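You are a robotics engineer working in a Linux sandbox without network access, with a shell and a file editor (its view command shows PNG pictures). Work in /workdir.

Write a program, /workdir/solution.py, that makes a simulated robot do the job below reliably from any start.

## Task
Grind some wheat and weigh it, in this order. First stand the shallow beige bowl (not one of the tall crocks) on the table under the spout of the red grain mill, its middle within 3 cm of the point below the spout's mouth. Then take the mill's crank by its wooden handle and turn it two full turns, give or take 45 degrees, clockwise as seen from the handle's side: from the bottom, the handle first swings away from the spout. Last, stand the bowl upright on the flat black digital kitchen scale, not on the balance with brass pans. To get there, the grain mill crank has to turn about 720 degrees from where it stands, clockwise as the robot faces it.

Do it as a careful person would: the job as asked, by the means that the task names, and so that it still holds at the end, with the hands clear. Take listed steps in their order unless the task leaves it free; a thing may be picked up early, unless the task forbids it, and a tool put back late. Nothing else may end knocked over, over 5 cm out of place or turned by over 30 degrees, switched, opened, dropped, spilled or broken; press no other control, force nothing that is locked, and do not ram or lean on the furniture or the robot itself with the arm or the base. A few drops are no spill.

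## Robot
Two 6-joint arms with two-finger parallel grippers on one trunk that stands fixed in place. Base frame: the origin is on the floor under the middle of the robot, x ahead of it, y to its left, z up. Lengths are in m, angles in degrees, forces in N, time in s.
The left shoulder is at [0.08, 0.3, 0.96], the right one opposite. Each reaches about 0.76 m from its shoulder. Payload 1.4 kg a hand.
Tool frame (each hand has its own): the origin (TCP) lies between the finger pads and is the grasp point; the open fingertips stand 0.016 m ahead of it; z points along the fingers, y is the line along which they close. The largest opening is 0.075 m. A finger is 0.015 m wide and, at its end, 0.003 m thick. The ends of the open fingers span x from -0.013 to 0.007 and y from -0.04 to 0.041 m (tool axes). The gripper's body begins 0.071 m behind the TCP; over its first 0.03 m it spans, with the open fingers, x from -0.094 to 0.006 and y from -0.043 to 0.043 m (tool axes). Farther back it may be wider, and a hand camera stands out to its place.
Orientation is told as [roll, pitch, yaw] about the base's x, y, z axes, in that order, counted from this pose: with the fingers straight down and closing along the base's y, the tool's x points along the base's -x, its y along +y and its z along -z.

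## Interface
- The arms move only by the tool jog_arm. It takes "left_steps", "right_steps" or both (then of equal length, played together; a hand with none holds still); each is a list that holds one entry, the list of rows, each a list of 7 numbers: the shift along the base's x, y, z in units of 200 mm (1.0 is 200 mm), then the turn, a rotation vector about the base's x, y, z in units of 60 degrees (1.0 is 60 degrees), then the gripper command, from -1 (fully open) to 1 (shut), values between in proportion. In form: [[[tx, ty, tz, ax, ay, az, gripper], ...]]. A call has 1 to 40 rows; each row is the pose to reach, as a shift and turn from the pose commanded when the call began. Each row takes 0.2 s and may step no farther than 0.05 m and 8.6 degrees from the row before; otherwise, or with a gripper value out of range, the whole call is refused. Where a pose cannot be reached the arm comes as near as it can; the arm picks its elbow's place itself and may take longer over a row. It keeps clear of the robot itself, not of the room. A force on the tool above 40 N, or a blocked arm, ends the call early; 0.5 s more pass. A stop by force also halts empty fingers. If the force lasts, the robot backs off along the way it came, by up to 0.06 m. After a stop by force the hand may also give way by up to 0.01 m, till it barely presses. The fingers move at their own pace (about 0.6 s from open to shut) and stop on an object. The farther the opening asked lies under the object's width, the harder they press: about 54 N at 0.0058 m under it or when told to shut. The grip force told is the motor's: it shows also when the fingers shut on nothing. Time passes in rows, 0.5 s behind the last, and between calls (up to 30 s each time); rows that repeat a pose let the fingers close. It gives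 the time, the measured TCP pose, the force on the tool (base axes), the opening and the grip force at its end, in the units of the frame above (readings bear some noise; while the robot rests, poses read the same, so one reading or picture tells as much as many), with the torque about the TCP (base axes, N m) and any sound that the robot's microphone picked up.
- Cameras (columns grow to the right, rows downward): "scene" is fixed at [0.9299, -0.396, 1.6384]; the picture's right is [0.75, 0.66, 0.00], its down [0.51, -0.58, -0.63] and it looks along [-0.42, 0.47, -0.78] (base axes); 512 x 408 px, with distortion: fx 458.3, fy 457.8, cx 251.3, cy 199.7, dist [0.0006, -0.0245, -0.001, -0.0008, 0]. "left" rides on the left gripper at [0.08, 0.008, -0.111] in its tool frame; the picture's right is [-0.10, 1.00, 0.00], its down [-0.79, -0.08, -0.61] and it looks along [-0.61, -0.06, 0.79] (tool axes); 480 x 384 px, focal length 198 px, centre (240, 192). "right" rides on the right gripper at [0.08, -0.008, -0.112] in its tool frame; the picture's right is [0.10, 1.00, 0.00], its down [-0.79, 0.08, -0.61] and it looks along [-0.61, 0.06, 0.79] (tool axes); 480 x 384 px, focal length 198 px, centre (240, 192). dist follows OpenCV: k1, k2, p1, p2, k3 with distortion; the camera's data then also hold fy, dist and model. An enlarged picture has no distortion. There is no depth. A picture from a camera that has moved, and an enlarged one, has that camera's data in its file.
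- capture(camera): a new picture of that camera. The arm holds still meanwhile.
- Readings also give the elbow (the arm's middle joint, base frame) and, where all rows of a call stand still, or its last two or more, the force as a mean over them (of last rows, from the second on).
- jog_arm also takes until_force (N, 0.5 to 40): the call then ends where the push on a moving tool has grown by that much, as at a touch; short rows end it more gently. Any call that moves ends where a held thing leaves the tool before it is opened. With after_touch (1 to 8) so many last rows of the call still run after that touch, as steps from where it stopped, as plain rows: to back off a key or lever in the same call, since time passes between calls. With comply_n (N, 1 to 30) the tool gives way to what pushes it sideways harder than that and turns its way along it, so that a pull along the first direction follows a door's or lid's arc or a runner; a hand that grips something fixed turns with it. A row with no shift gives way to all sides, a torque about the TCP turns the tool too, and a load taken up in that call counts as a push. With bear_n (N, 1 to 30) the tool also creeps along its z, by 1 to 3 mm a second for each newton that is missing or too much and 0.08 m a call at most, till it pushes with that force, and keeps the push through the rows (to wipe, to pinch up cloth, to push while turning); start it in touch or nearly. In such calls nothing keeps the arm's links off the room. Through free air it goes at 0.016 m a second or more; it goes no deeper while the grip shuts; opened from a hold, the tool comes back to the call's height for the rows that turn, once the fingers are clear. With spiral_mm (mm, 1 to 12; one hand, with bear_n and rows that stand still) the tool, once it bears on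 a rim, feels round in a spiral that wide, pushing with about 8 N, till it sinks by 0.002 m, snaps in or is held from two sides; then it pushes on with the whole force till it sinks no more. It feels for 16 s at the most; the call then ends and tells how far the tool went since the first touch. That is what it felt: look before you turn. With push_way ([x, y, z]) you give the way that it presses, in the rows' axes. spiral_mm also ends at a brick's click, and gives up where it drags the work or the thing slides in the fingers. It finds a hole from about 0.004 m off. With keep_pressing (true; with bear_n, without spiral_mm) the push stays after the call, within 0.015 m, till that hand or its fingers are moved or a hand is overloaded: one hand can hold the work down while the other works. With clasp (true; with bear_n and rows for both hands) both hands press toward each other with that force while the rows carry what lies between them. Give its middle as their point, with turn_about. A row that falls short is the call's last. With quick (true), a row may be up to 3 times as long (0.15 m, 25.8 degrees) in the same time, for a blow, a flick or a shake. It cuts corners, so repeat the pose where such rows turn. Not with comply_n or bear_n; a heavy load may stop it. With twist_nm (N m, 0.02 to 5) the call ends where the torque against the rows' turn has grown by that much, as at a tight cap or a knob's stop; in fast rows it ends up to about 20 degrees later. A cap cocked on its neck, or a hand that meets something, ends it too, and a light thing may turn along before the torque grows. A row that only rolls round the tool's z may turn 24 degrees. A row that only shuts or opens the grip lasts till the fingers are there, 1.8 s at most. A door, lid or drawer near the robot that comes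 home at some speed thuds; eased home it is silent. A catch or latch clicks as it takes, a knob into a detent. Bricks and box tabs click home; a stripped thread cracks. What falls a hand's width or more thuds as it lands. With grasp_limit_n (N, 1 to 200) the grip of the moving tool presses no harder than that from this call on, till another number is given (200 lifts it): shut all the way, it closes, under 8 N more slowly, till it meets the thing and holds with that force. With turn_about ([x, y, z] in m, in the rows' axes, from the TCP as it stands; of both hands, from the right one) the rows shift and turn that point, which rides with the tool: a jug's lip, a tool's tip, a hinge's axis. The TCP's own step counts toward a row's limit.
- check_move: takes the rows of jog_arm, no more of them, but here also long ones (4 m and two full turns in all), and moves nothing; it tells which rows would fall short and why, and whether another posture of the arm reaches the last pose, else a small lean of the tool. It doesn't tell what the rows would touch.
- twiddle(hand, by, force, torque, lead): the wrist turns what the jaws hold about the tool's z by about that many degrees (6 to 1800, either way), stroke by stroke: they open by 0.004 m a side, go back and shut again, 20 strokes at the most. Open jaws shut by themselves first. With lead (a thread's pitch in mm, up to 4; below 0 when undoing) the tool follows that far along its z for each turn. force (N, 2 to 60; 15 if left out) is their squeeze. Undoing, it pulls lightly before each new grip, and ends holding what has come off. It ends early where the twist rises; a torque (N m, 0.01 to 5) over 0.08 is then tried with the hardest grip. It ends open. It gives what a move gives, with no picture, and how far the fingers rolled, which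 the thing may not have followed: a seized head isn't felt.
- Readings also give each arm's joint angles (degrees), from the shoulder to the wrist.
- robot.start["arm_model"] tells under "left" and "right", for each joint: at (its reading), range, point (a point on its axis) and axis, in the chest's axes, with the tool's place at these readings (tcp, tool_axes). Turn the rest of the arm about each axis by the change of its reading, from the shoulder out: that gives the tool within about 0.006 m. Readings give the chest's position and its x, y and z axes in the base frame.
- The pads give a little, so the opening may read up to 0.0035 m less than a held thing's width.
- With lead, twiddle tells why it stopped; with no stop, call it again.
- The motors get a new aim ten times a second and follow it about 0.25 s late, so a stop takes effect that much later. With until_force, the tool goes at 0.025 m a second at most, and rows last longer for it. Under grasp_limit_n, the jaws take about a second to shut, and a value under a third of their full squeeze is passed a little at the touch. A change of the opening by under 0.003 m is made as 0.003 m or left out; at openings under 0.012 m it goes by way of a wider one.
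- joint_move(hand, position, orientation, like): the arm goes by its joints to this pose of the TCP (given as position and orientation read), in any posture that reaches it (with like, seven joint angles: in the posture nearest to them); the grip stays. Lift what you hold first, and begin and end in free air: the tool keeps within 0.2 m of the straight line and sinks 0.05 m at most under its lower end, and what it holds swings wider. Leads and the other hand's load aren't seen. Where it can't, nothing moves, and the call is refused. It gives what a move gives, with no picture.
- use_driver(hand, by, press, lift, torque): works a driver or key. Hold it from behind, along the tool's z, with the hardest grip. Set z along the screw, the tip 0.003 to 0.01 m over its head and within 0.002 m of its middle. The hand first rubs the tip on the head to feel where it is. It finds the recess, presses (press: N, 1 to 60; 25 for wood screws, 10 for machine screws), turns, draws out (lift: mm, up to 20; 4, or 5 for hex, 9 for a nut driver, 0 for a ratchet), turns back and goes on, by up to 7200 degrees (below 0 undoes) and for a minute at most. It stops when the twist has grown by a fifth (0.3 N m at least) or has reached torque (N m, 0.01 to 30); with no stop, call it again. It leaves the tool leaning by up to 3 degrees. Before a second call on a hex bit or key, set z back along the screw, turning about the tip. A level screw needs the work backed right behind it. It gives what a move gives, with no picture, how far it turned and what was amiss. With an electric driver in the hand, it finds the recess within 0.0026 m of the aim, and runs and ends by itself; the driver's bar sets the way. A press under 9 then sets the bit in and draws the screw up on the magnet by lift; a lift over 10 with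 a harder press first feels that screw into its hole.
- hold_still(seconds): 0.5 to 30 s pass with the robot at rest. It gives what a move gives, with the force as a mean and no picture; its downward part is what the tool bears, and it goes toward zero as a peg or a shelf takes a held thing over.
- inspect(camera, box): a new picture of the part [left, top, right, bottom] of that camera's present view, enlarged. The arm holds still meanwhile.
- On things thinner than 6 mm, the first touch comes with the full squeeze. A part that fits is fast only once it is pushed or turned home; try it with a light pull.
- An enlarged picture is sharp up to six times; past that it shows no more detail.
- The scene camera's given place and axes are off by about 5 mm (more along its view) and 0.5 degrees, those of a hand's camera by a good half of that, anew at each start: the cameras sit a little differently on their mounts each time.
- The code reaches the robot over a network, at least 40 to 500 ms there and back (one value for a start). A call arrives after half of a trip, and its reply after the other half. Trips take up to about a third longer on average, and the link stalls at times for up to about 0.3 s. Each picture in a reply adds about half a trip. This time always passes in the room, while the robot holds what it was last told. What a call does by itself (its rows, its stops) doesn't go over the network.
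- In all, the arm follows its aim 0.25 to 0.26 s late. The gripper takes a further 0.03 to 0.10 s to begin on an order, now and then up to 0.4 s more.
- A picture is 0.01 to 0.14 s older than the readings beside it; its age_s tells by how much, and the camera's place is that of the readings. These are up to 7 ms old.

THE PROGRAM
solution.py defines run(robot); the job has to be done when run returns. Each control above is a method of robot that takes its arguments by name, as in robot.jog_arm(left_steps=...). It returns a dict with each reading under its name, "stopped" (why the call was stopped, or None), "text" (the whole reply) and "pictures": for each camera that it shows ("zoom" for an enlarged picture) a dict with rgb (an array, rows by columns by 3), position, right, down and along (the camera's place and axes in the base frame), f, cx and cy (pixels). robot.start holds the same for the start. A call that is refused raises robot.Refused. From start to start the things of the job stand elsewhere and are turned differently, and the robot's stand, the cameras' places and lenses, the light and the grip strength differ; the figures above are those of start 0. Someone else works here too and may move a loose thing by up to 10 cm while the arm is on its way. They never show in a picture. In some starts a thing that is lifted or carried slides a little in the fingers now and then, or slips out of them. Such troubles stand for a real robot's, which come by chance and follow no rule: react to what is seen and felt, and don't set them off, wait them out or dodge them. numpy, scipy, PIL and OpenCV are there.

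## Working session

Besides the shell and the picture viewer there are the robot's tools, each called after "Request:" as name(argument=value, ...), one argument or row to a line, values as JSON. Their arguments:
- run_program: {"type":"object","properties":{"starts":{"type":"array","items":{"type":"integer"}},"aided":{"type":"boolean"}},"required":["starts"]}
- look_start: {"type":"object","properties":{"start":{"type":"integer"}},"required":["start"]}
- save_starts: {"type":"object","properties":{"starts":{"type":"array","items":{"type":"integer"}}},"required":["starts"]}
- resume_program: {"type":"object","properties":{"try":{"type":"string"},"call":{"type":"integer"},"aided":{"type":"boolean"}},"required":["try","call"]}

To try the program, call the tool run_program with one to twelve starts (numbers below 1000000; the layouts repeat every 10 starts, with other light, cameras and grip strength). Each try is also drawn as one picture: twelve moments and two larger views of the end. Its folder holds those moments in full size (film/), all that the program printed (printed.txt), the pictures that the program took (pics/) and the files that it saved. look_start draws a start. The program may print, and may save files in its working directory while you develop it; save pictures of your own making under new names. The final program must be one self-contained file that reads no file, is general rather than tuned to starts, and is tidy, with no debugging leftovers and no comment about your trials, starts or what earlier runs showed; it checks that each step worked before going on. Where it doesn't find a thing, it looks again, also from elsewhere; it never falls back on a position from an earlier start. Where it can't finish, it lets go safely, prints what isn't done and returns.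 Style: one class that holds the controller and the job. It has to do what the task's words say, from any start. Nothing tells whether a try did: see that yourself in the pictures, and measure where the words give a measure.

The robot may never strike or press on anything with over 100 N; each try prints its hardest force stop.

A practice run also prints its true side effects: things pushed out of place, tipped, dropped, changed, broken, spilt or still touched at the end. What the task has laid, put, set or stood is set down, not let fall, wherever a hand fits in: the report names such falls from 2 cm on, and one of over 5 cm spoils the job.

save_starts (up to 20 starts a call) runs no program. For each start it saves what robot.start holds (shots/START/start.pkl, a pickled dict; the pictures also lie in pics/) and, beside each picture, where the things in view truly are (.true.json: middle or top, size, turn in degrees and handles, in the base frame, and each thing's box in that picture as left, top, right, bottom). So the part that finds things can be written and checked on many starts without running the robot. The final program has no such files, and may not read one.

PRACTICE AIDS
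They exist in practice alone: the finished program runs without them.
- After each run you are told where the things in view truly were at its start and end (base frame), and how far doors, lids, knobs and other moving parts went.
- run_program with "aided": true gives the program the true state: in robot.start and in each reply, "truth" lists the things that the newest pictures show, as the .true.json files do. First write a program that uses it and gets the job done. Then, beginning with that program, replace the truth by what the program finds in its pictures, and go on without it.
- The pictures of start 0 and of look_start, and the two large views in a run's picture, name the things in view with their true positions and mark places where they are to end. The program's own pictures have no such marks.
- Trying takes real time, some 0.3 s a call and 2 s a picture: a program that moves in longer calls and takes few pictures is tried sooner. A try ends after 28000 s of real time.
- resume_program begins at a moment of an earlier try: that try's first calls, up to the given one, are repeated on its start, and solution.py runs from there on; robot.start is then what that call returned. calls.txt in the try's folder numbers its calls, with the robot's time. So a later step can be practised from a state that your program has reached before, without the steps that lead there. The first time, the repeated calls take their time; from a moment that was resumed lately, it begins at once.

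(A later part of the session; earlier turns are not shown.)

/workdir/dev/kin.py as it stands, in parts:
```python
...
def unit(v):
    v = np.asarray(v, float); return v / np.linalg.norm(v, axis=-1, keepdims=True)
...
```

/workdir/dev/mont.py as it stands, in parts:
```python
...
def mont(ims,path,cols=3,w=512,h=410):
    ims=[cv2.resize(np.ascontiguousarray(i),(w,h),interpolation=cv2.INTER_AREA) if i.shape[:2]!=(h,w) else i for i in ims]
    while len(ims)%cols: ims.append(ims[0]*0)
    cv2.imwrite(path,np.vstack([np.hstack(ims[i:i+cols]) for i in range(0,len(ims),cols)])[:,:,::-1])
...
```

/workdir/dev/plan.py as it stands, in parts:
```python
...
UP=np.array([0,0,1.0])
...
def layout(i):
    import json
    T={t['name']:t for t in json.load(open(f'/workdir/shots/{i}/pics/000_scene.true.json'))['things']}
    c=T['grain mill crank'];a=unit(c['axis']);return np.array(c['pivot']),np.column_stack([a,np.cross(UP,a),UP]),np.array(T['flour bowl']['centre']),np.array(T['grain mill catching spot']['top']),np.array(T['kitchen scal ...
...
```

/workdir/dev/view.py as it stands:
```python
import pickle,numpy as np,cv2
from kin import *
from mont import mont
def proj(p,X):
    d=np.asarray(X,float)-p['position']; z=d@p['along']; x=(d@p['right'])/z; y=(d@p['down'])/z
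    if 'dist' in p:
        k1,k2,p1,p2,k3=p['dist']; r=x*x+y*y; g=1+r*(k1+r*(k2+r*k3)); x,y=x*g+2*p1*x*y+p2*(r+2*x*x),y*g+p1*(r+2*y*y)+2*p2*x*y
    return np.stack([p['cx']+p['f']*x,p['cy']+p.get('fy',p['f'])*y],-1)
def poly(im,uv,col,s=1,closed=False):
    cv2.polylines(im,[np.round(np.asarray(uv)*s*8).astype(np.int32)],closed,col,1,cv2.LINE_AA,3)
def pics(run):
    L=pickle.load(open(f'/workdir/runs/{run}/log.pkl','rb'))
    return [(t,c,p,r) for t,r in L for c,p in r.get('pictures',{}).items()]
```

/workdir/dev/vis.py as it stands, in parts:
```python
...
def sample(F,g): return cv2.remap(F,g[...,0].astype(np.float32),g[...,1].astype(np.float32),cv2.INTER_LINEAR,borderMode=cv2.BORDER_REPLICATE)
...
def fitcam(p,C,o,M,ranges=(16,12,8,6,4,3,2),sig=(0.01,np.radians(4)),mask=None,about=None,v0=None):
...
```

View /workdir/pics/mont.png

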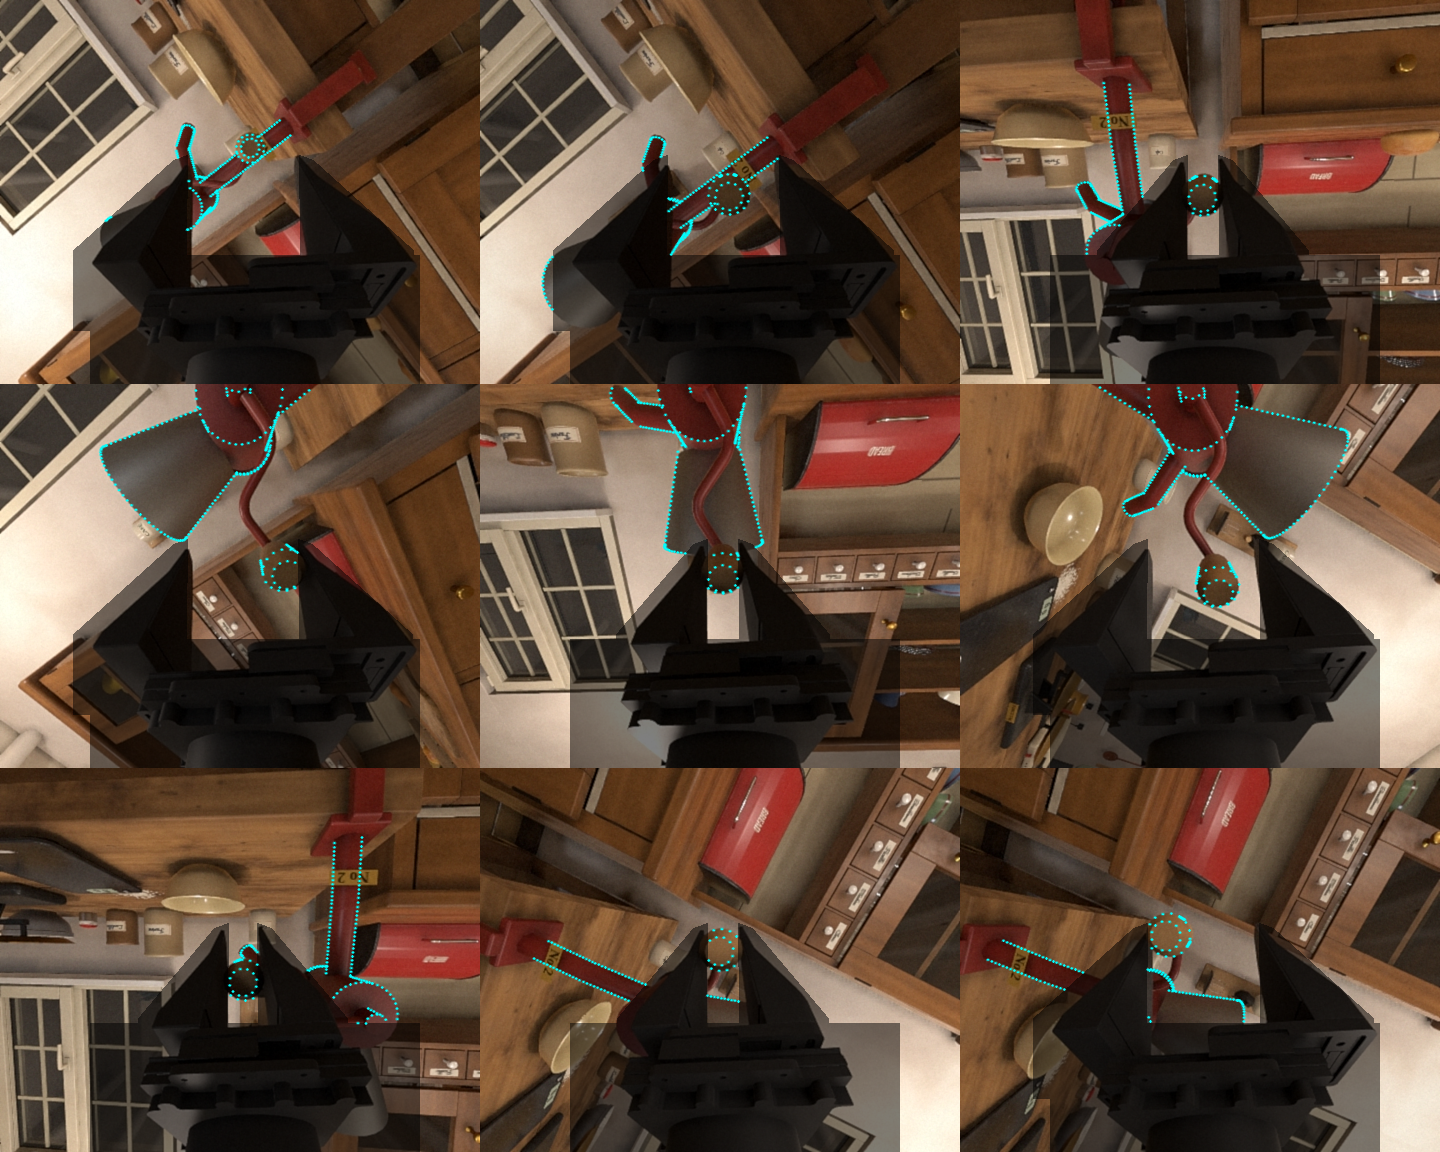

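```bash
cd /workdir/dev; cat > t2.py <<'EOF'
from vis import *
P=pics('004_start0');cal=pickle.load(open('cal.pkl','rb'));ims=[]
prof=[(0,0.036),(0.005,0.038),(0.012,0.05),(0.022,0.06),(0.035,0.067),(0.05,0.072),(0.061,0.075)]
C=[((0,0,a),(0,0,b),r,s,2*(b>0.06)) for (a,r),(b,s) in zip(prof,prof[1:])]
Ps=pics('003_start0')
for p,tcp in [(P[i][2],P[i][3]['state']['left_position']) for i in(1,3,13)]+[(Ps[i][2],Ps[i][3]['state']['left_position']) for i in(9,13)]:
    o=np.array([0.735,0.114,0.84])
    best=max((fitcam(p,C,o,np.eye(3),about=np.array(tcp),v0=np.r_[0,0,0,a*p['right']+b*p['down']],ranges=(10,6,4,3,2)) for a in(0,.06,-.06) for b in (0,.05,-.05)),key=lambda f:f[2])
    v,(o1,M1),qual,uv=best;print(qual)
    e=(p['position']-o1)@M1;w=unit(np.cross(UP,e));g=np.mgrid[0.075:-0.015:-0.0002,-0.09:0.09:0.0002];X=g[0][...,None]*UP+g[1][...,None]*w
    im=cv2.remap(p['rgb'],*proj(p,o1+X@M1.T).astype(np.float32).transpose(2,0,1),cv2.INTER_CUBIC);im=np.clip((im/255.)**0.7*300,0,255).astype(np.uint8)
    print('elev',np.degrees(np.arcsin((e[2]-0.03)/np.linalg.norm(e))))
    for z,r in prof:
        for s in(1,-1): cv2.circle(im,(int((s*r+0.09)/0.0002),int((0.075-z)/0.0002)),3,(0,255,255),-1)
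    ims.append(im)
mont(ims[:2]+ims[3:],'../pics/mont.png',2,720,360)
EOF
python3 t2.py
```

```text
0.8923076923076924
elev 4.127298332251518
0.5846153846153846
elev 4.125083282672932
0.8253968253968254
elev 16.29269042261794
0.6692307692307692
elev 8.68873880115586
0.5615384615384615
elev 4.289518037988257
```

View /workdir/pics/mont.png

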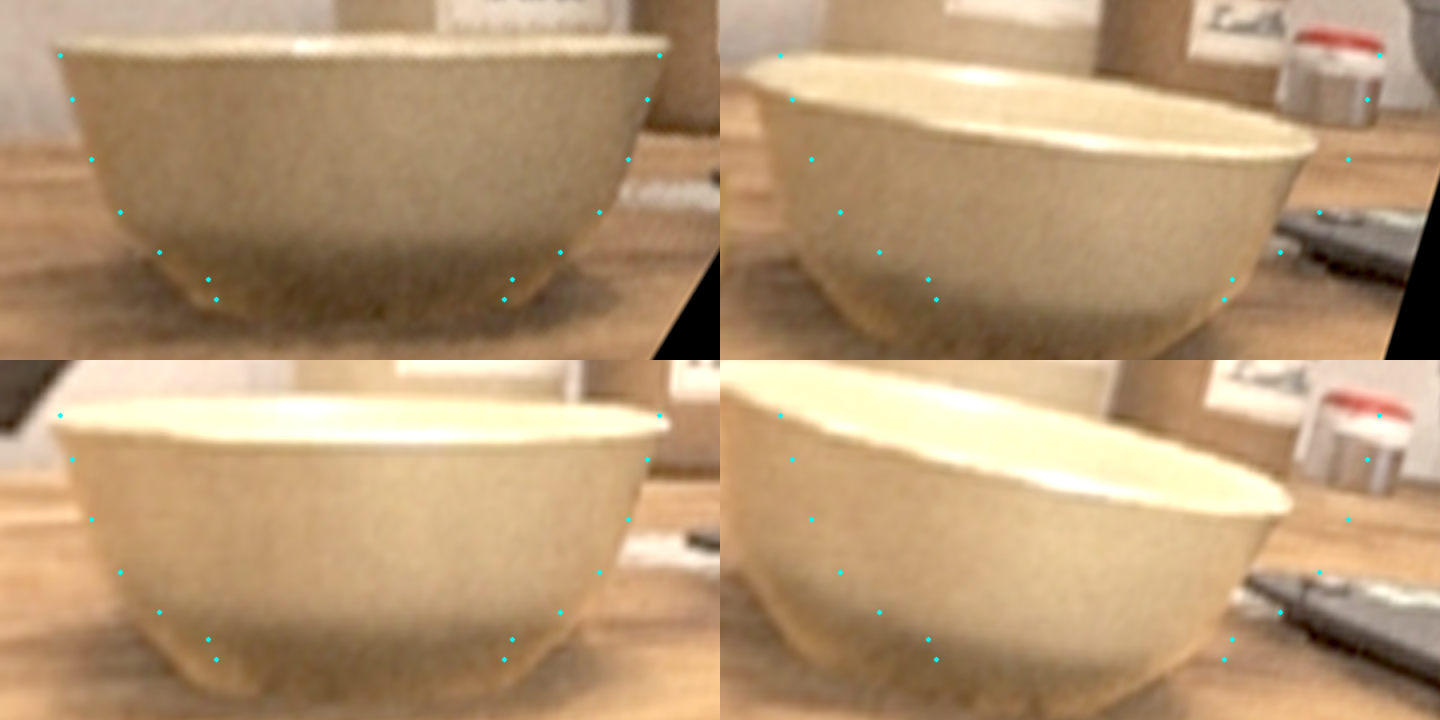

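Request:
save_starts(
  starts=[20,21,22,23,24,25,26,27,28,29,30,31,32,33,34,35,36,37,38,39],
)

```text
shots/20: start.pkl, pics/000_scene.true.json, pics/000_right.true.json, pics/000_left.true.json
shots/21: start.pkl, pics/000_scene.true.json, pics/000_right.true.json, pics/000_left.true.json
shots/22: start.pkl, pics/000_scene.true.json, pics/000_right.true.json, pics/000_left.true.json
shots/23: start.pkl, pics/000_scene.true.json, pics/000_right.true.json, pics/000_left.true.json
shots/24: start.pkl, pics/000_scene.true.json, pics/000_right.true.json, pics/000_left.true.json
shots/25: start.pkl, pics/000_scene.true.json, pics/000_right.true.json, pics/000_left.true.json
shots/26: start.pkl, pics/000_scene.true.json, pics/000_right.true.json, pics/000_left.true.json
shots/27: start.pkl, pics/000_scene.true.json, pics/000_right.true.json, pics/000_left.true.json
shots/28: start.pkl, pics/000_scene.true.json, pics/000_right.true.json, pics/000_left.true.json
shots/29: start.pkl, pics/000_scene.true.json, pics/000_right.true.json, pics/000_left.true.json
shots/30: start.pkl, pics/000_scene.true.json, pics/000_right.true.json, pics/000_left.true.json
shots/31: start.pkl, pics/000_scene.true.json, pics/000_right.true.json, pics/000_left.true.json
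shots/32: start.pkl, pics/000_scene.true.json, pics/000_right.true.json, pics/000_left.true.json
shots/33: start.pkl, pics/000_scene.true.json, pics/000_right.true.json, pics/000_left.true.json
shots/34: start.pkl, pics/000_scene.true.json, pics/000_right.true.json, pics/000_left.true.json
shots/35: start.pkl, pics/000_scene.true.json, pics/000_right.true.json, pics/000_left.true.json
shots/36: start.pkl, pics/000_scene.true.json, pics/000_right.true.json, pics/000_left.true.json
shots/37: start.pkl, pics/000_scene.true.json, pics/000_right.true.json, pics/000_left.true.json
shots/38: start.pkl, pics/000_scene.true.json, pics/000_right.true.json, pics/000_left.true.json
shots/39: start.pkl, pics/000_scene.true.json, pics/000_right.true.json, pics/000_left.true.json
```

Request:
save_starts(
  starts=[40,41,42,43,44,45,46,47,48,49,50,51,52,53,54,55,56,57,58,59],
)

```text
shots/40: start.pkl, pics/000_scene.true.json, pics/000_right.true.json, pics/000_left.true.json
shots/41: start.pkl, pics/000_scene.true.json, pics/000_right.true.json, pics/000_left.true.json
shots/42: start.pkl, pics/000_scene.true.json, pics/000_right.true.json, pics/000_left.true.json
shots/43: start.pkl, pics/000_scene.true.json, pics/000_right.true.json, pics/000_left.true.json
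shots/44: start.pkl, pics/000_scene.true.json, pics/000_right.true.json, pics/000_left.true.json
shots/45: start.pkl, pics/000_scene.true.json, pics/000_right.true.json, pics/000_left.true.json
shots/46: start.pkl, pics/000_scene.true.json, pics/000_right.true.json, pics/000_left.true.json
shots/47: start.pkl, pics/000_scene.true.json, pics/000_right.true.json, pics/000_left.true.json
shots/48: start.pkl, pics/000_scene.true.json, pics/000_right.true.json, pics/000_left.true.json
shots/49: start.pkl, pics/000_scene.true.json, pics/000_right.true.json, pics/000_left.true.json
shots/50: start.pkl, pics/000_scene.true.json, pics/000_right.true.json, pics/000_left.true.json
shots/51: start.pkl, pics/000_scene.true.json, pics/000_right.true.json, pics/000_left.true.json
shots/52: start.pkl, pics/000_scene.true.json, pics/000_right.true.json, pics/000_left.true.json
shots/53: start.pkl, pics/000_scene.true.json, pics/000_right.true.json, pics/000_left.true.json
shots/54: start.pkl, pics/000_scene.true.json, pics/000_right.true.json, pics/000_left.true.json
shots/55: start.pkl, pics/000_scene.true.json, pics/000_right.true.json, pics/000_left.true.json
shots/56: start.pkl, pics/000_scene.true.json, pics/000_right.true.json, pics/000_left.true.json
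shots/57: start.pkl, pics/000_scene.true.json, pics/000_right.true.json, pics/000_left.true.json
shots/58: start.pkl, pics/000_scene.true.json, pics/000_right.true.json, pics/000_left.true.json
shots/59: start.pkl, pics/000_scene.true.json, pics/000_right.true.json, pics/000_left.true.json
```

Request:
save_starts(
  starts=[60,61,62,63,64,65,66,67,68,69,70,71,72,73,74,75,76,77,78,79],
)

```text
shots/60: start.pkl, pics/000_scene.true.json, pics/000_right.true.json, pics/000_left.true.json
shots/61: start.pkl, pics/000_scene.true.json, pics/000_right.true.json, pics/000_left.true.json
shots/62: start.pkl, pics/000_scene.true.json, pics/000_right.true.json, pics/000_left.true.json
shots/63: start.pkl, pics/000_scene.true.json, pics/000_right.true.json, pics/000_left.true.json
shots/64: start.pkl, pics/000_scene.true.json, pics/000_right.true.json, pics/000_left.true.json
shots/65: start.pkl, pics/000_scene.true.json, pics/000_right.true.json, pics/000_left.true.json
shots/66: start.pkl, pics/000_scene.true.json, pics/000_right.true.json, pics/000_left.true.json
shots/67: start.pkl, pics/000_scene.true.json, pics/000_right.true.json, pics/000_left.true.json
shots/68: start.pkl, pics/000_scene.true.json, pics/000_right.true.json, pics/000_left.true.json
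shots/69: start.pkl, pics/000_scene.true.json, pics/000_right.true.json, pics/000_left.true.json
shots/70: start.pkl, pics/000_scene.true.json, pics/000_right.true.json, pics/000_left.true.json
shots/71: start.pkl, pics/000_scene.true.json, pics/000_right.true.json, pics/000_left.true.json
shots/72: start.pkl, pics/000_scene.true.json, pics/000_right.true.json, pics/000_left.true.json
shots/73: start.pkl, pics/000_scene.true.json, pics/000_right.true.json, pics/000_left.true.json
shots/74: start.pkl, pics/000_scene.true.json, pics/000_right.true.json, pics/000_left.true.json
shots/75: start.pkl, pics/000_scene.true.json, pics/000_right.true.json, pics/000_left.true.json
shots/76: start.pkl, pics/000_scene.true.json, pics/000_right.true.json, pics/000_left.true.json
shots/77: start.pkl, pics/000_scene.true.json, pics/000_right.true.json, pics/000_left.true.json
shots/78: start.pkl, pics/000_scene.true.json, pics/000_right.true.json, pics/000_left.true.json
shots/79: start.pkl, pics/000_scene.true.json, pics/000_right.true.json, pics/000_left.true.json
```

```bash
cd /workdir/dev; cat > t3.py <<'EOF'
from vis import *
import glob,os
rows=[];ims=[]
for i in range(80):
    if not os.path.exists(f'../shots/{i}/start.pkl'): continue
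    p=pickle.load(open(f'../shots/{i}/start.pkl','rb'))['pictures']['scene'];piv,M,b,spot,pan=layout(i);ims.append(p['rgb'])
    l=np.log(cv2.GaussianBlur(p['rgb'].astype(np.float32),(0,0),1.5)+8);F=np.dstack([l.mean(2),l[...,0]-l[...,1],l[...,1]-l[...,2]])
    th=np.linspace(0,6.28,24);ring=np.c_[np.cos(th),np.sin(th),0*th];med=np.median(F.reshape(-1,3),0)
    g=lambda X:np.median(sample(F,proj(p,X)[None])[0],0)
    rows.append([med,g(b+[0,0,.03]+0.05*ring),g(b+[0,0,.03]+0.11*ring),g(pan+0.04*ring),g(piv+np.array([[0.11,-0.07,-0.023],[0.13,-0.1,-0.04],[0.12,-0.09,-0.03],[0.046,0,-0.13],[0.01,0,0]])@M.T),g(piv+M@[0.06,0,0.11]+0.03*ring)])
R=np.array(rows)
for k,n in enumerate(['median','bowl','table','scale','red','hopper']):
    print(n,np.percentile(R[:,k],[2,50,98],axis=0).T.round(2).tolist(),'rel table',np.percentile(R[:,k]-R[:,2],[2,50,98],axis=0).T.round(2).tolist())
mont(ims[20:60],'../pics/mont.png',8,240,192)
EOF
python3 t3.py
```

```text
Traceback (most recent call last):
  File "/workdir/dev/t3.py", line 6, in <module>
    p=pickle.load(open(f'../shots/{i}/start.pkl','rb'))['pictures']['scene'];piv,M,b,spot,pan=layout(i);ims.append(p['rgb'])
                                                                                              ~~~~~~^^^
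  File "/workdir/dev/plan.py", line 51, in layout
    c=T['grain mill crank'];a=unit(c['axis']);return np.array(c['pivot']),np.column_stack([a,np.cross(UP,a),UP]),np.array(T['flour bowl']['centre']),np.array(T['grain mill catching spot']['top']),np.array(T['kitchen scale pan']['top'])
                                                                                                                                                              ~^^^^^^^^^^^^^^^^^^^^^^^^^^^^
KeyError: 'grain mill catching spot'
```

View /workdir/pics/mont.png

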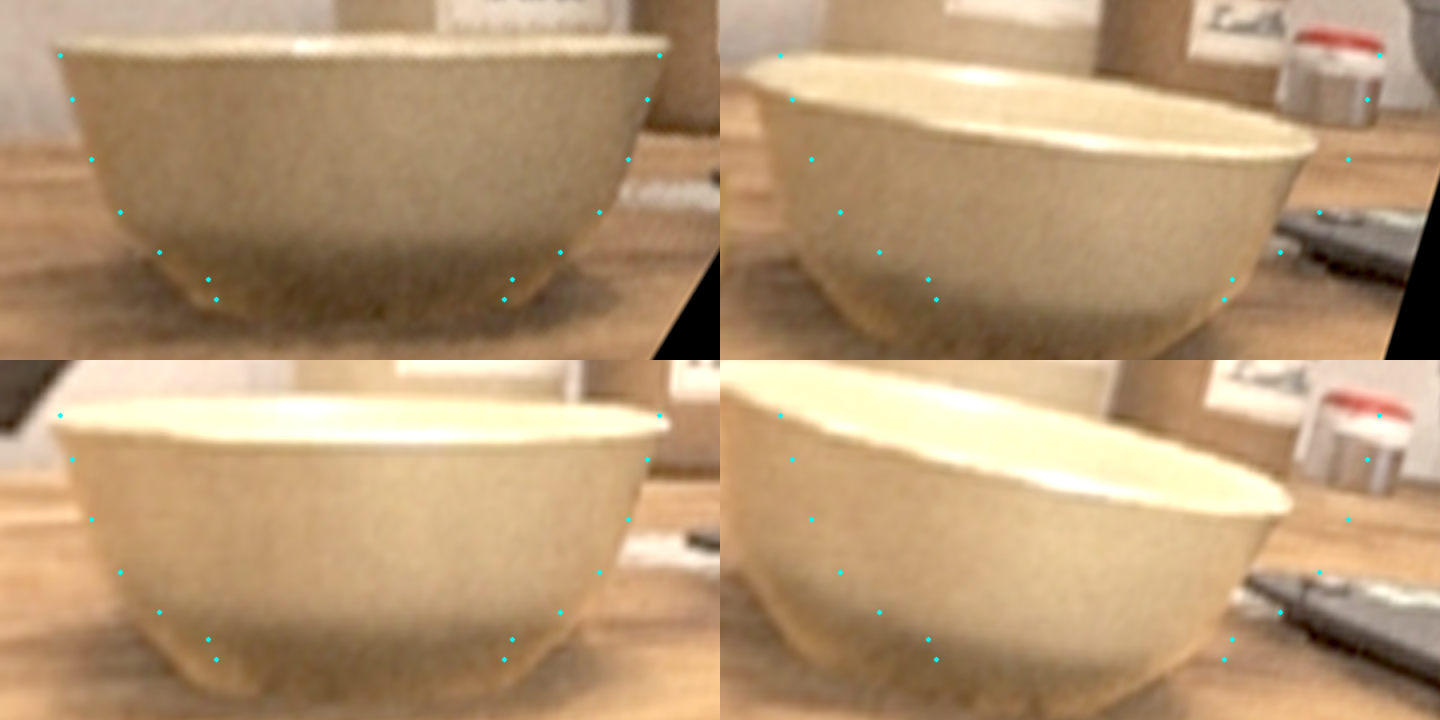

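```bash
cd /workdir/dev; sed -i "s#shots/{i}/pics/000_scene.true.json#shots/{i%10}/pics/000_scene.true.json#" plan.py; python3 t3.py; python3 -c "
import json
for i in range(80):
    T={t['name']:t for t in json.load(open(f'../shots/{i}/pics/000_scene.true.json'))['things']}
    m=[n for n in ('flour bowl','grain mill crank','kitchen scale pan','grain mill catching spot','kitchen scale') if n not in T]
    if m: print(i,m)
"
```

```text
median [[4.27, 4.46, 4.69], [0.25, 0.3, 0.35], [0.33, 0.42, 0.47]] rel table [[-0.27, -0.08, 0.29], [-0.13, -0.05, -0.03], [-0.14, -0.03, 0.01]]
bowl [[4.72, 4.99, 5.24], [0.13, 0.18, 0.23], [0.34, 0.4, 0.45]] rel table [[0.24, 0.43, 0.86], [-0.21, -0.17, -0.14], [-0.13, -0.05, 0.01]]
table [[4.23, 4.53, 4.78], [0.3, 0.36, 0.4], [0.39, 0.46, 0.53]] rel table [[0.0, 0.0, 0.0], [0.0, 0.0, 0.0], [0.0, 0.0, 0.0]]
scale [[3.48, 3.99, 4.3], [0.07, 0.13, 0.19], [0.06, 0.14, 0.2]] rel table [[-1.02, -0.51, -0.33], [-0.25, -0.23, -0.2], [-0.39, -0.32, -0.24]]
red [[3.84, 4.24, 4.57], [0.39, 0.77, 0.92], [0.15, 0.24, 0.44]] rel table [[-0.64, -0.29, 0.01], [0.05, 0.41, 0.56], [-0.33, -0.22, -0.03]]
hopper [[4.08, 4.48, 4.88], [0.07, 0.13, 0.23], [0.11, 0.18, 0.34]] rel table [[-0.44, -0.03, 0.46], [-0.27, -0.23, -0.09], [-0.35, -0.27, -0.07]]
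37 ['grain mill catching spot']
```

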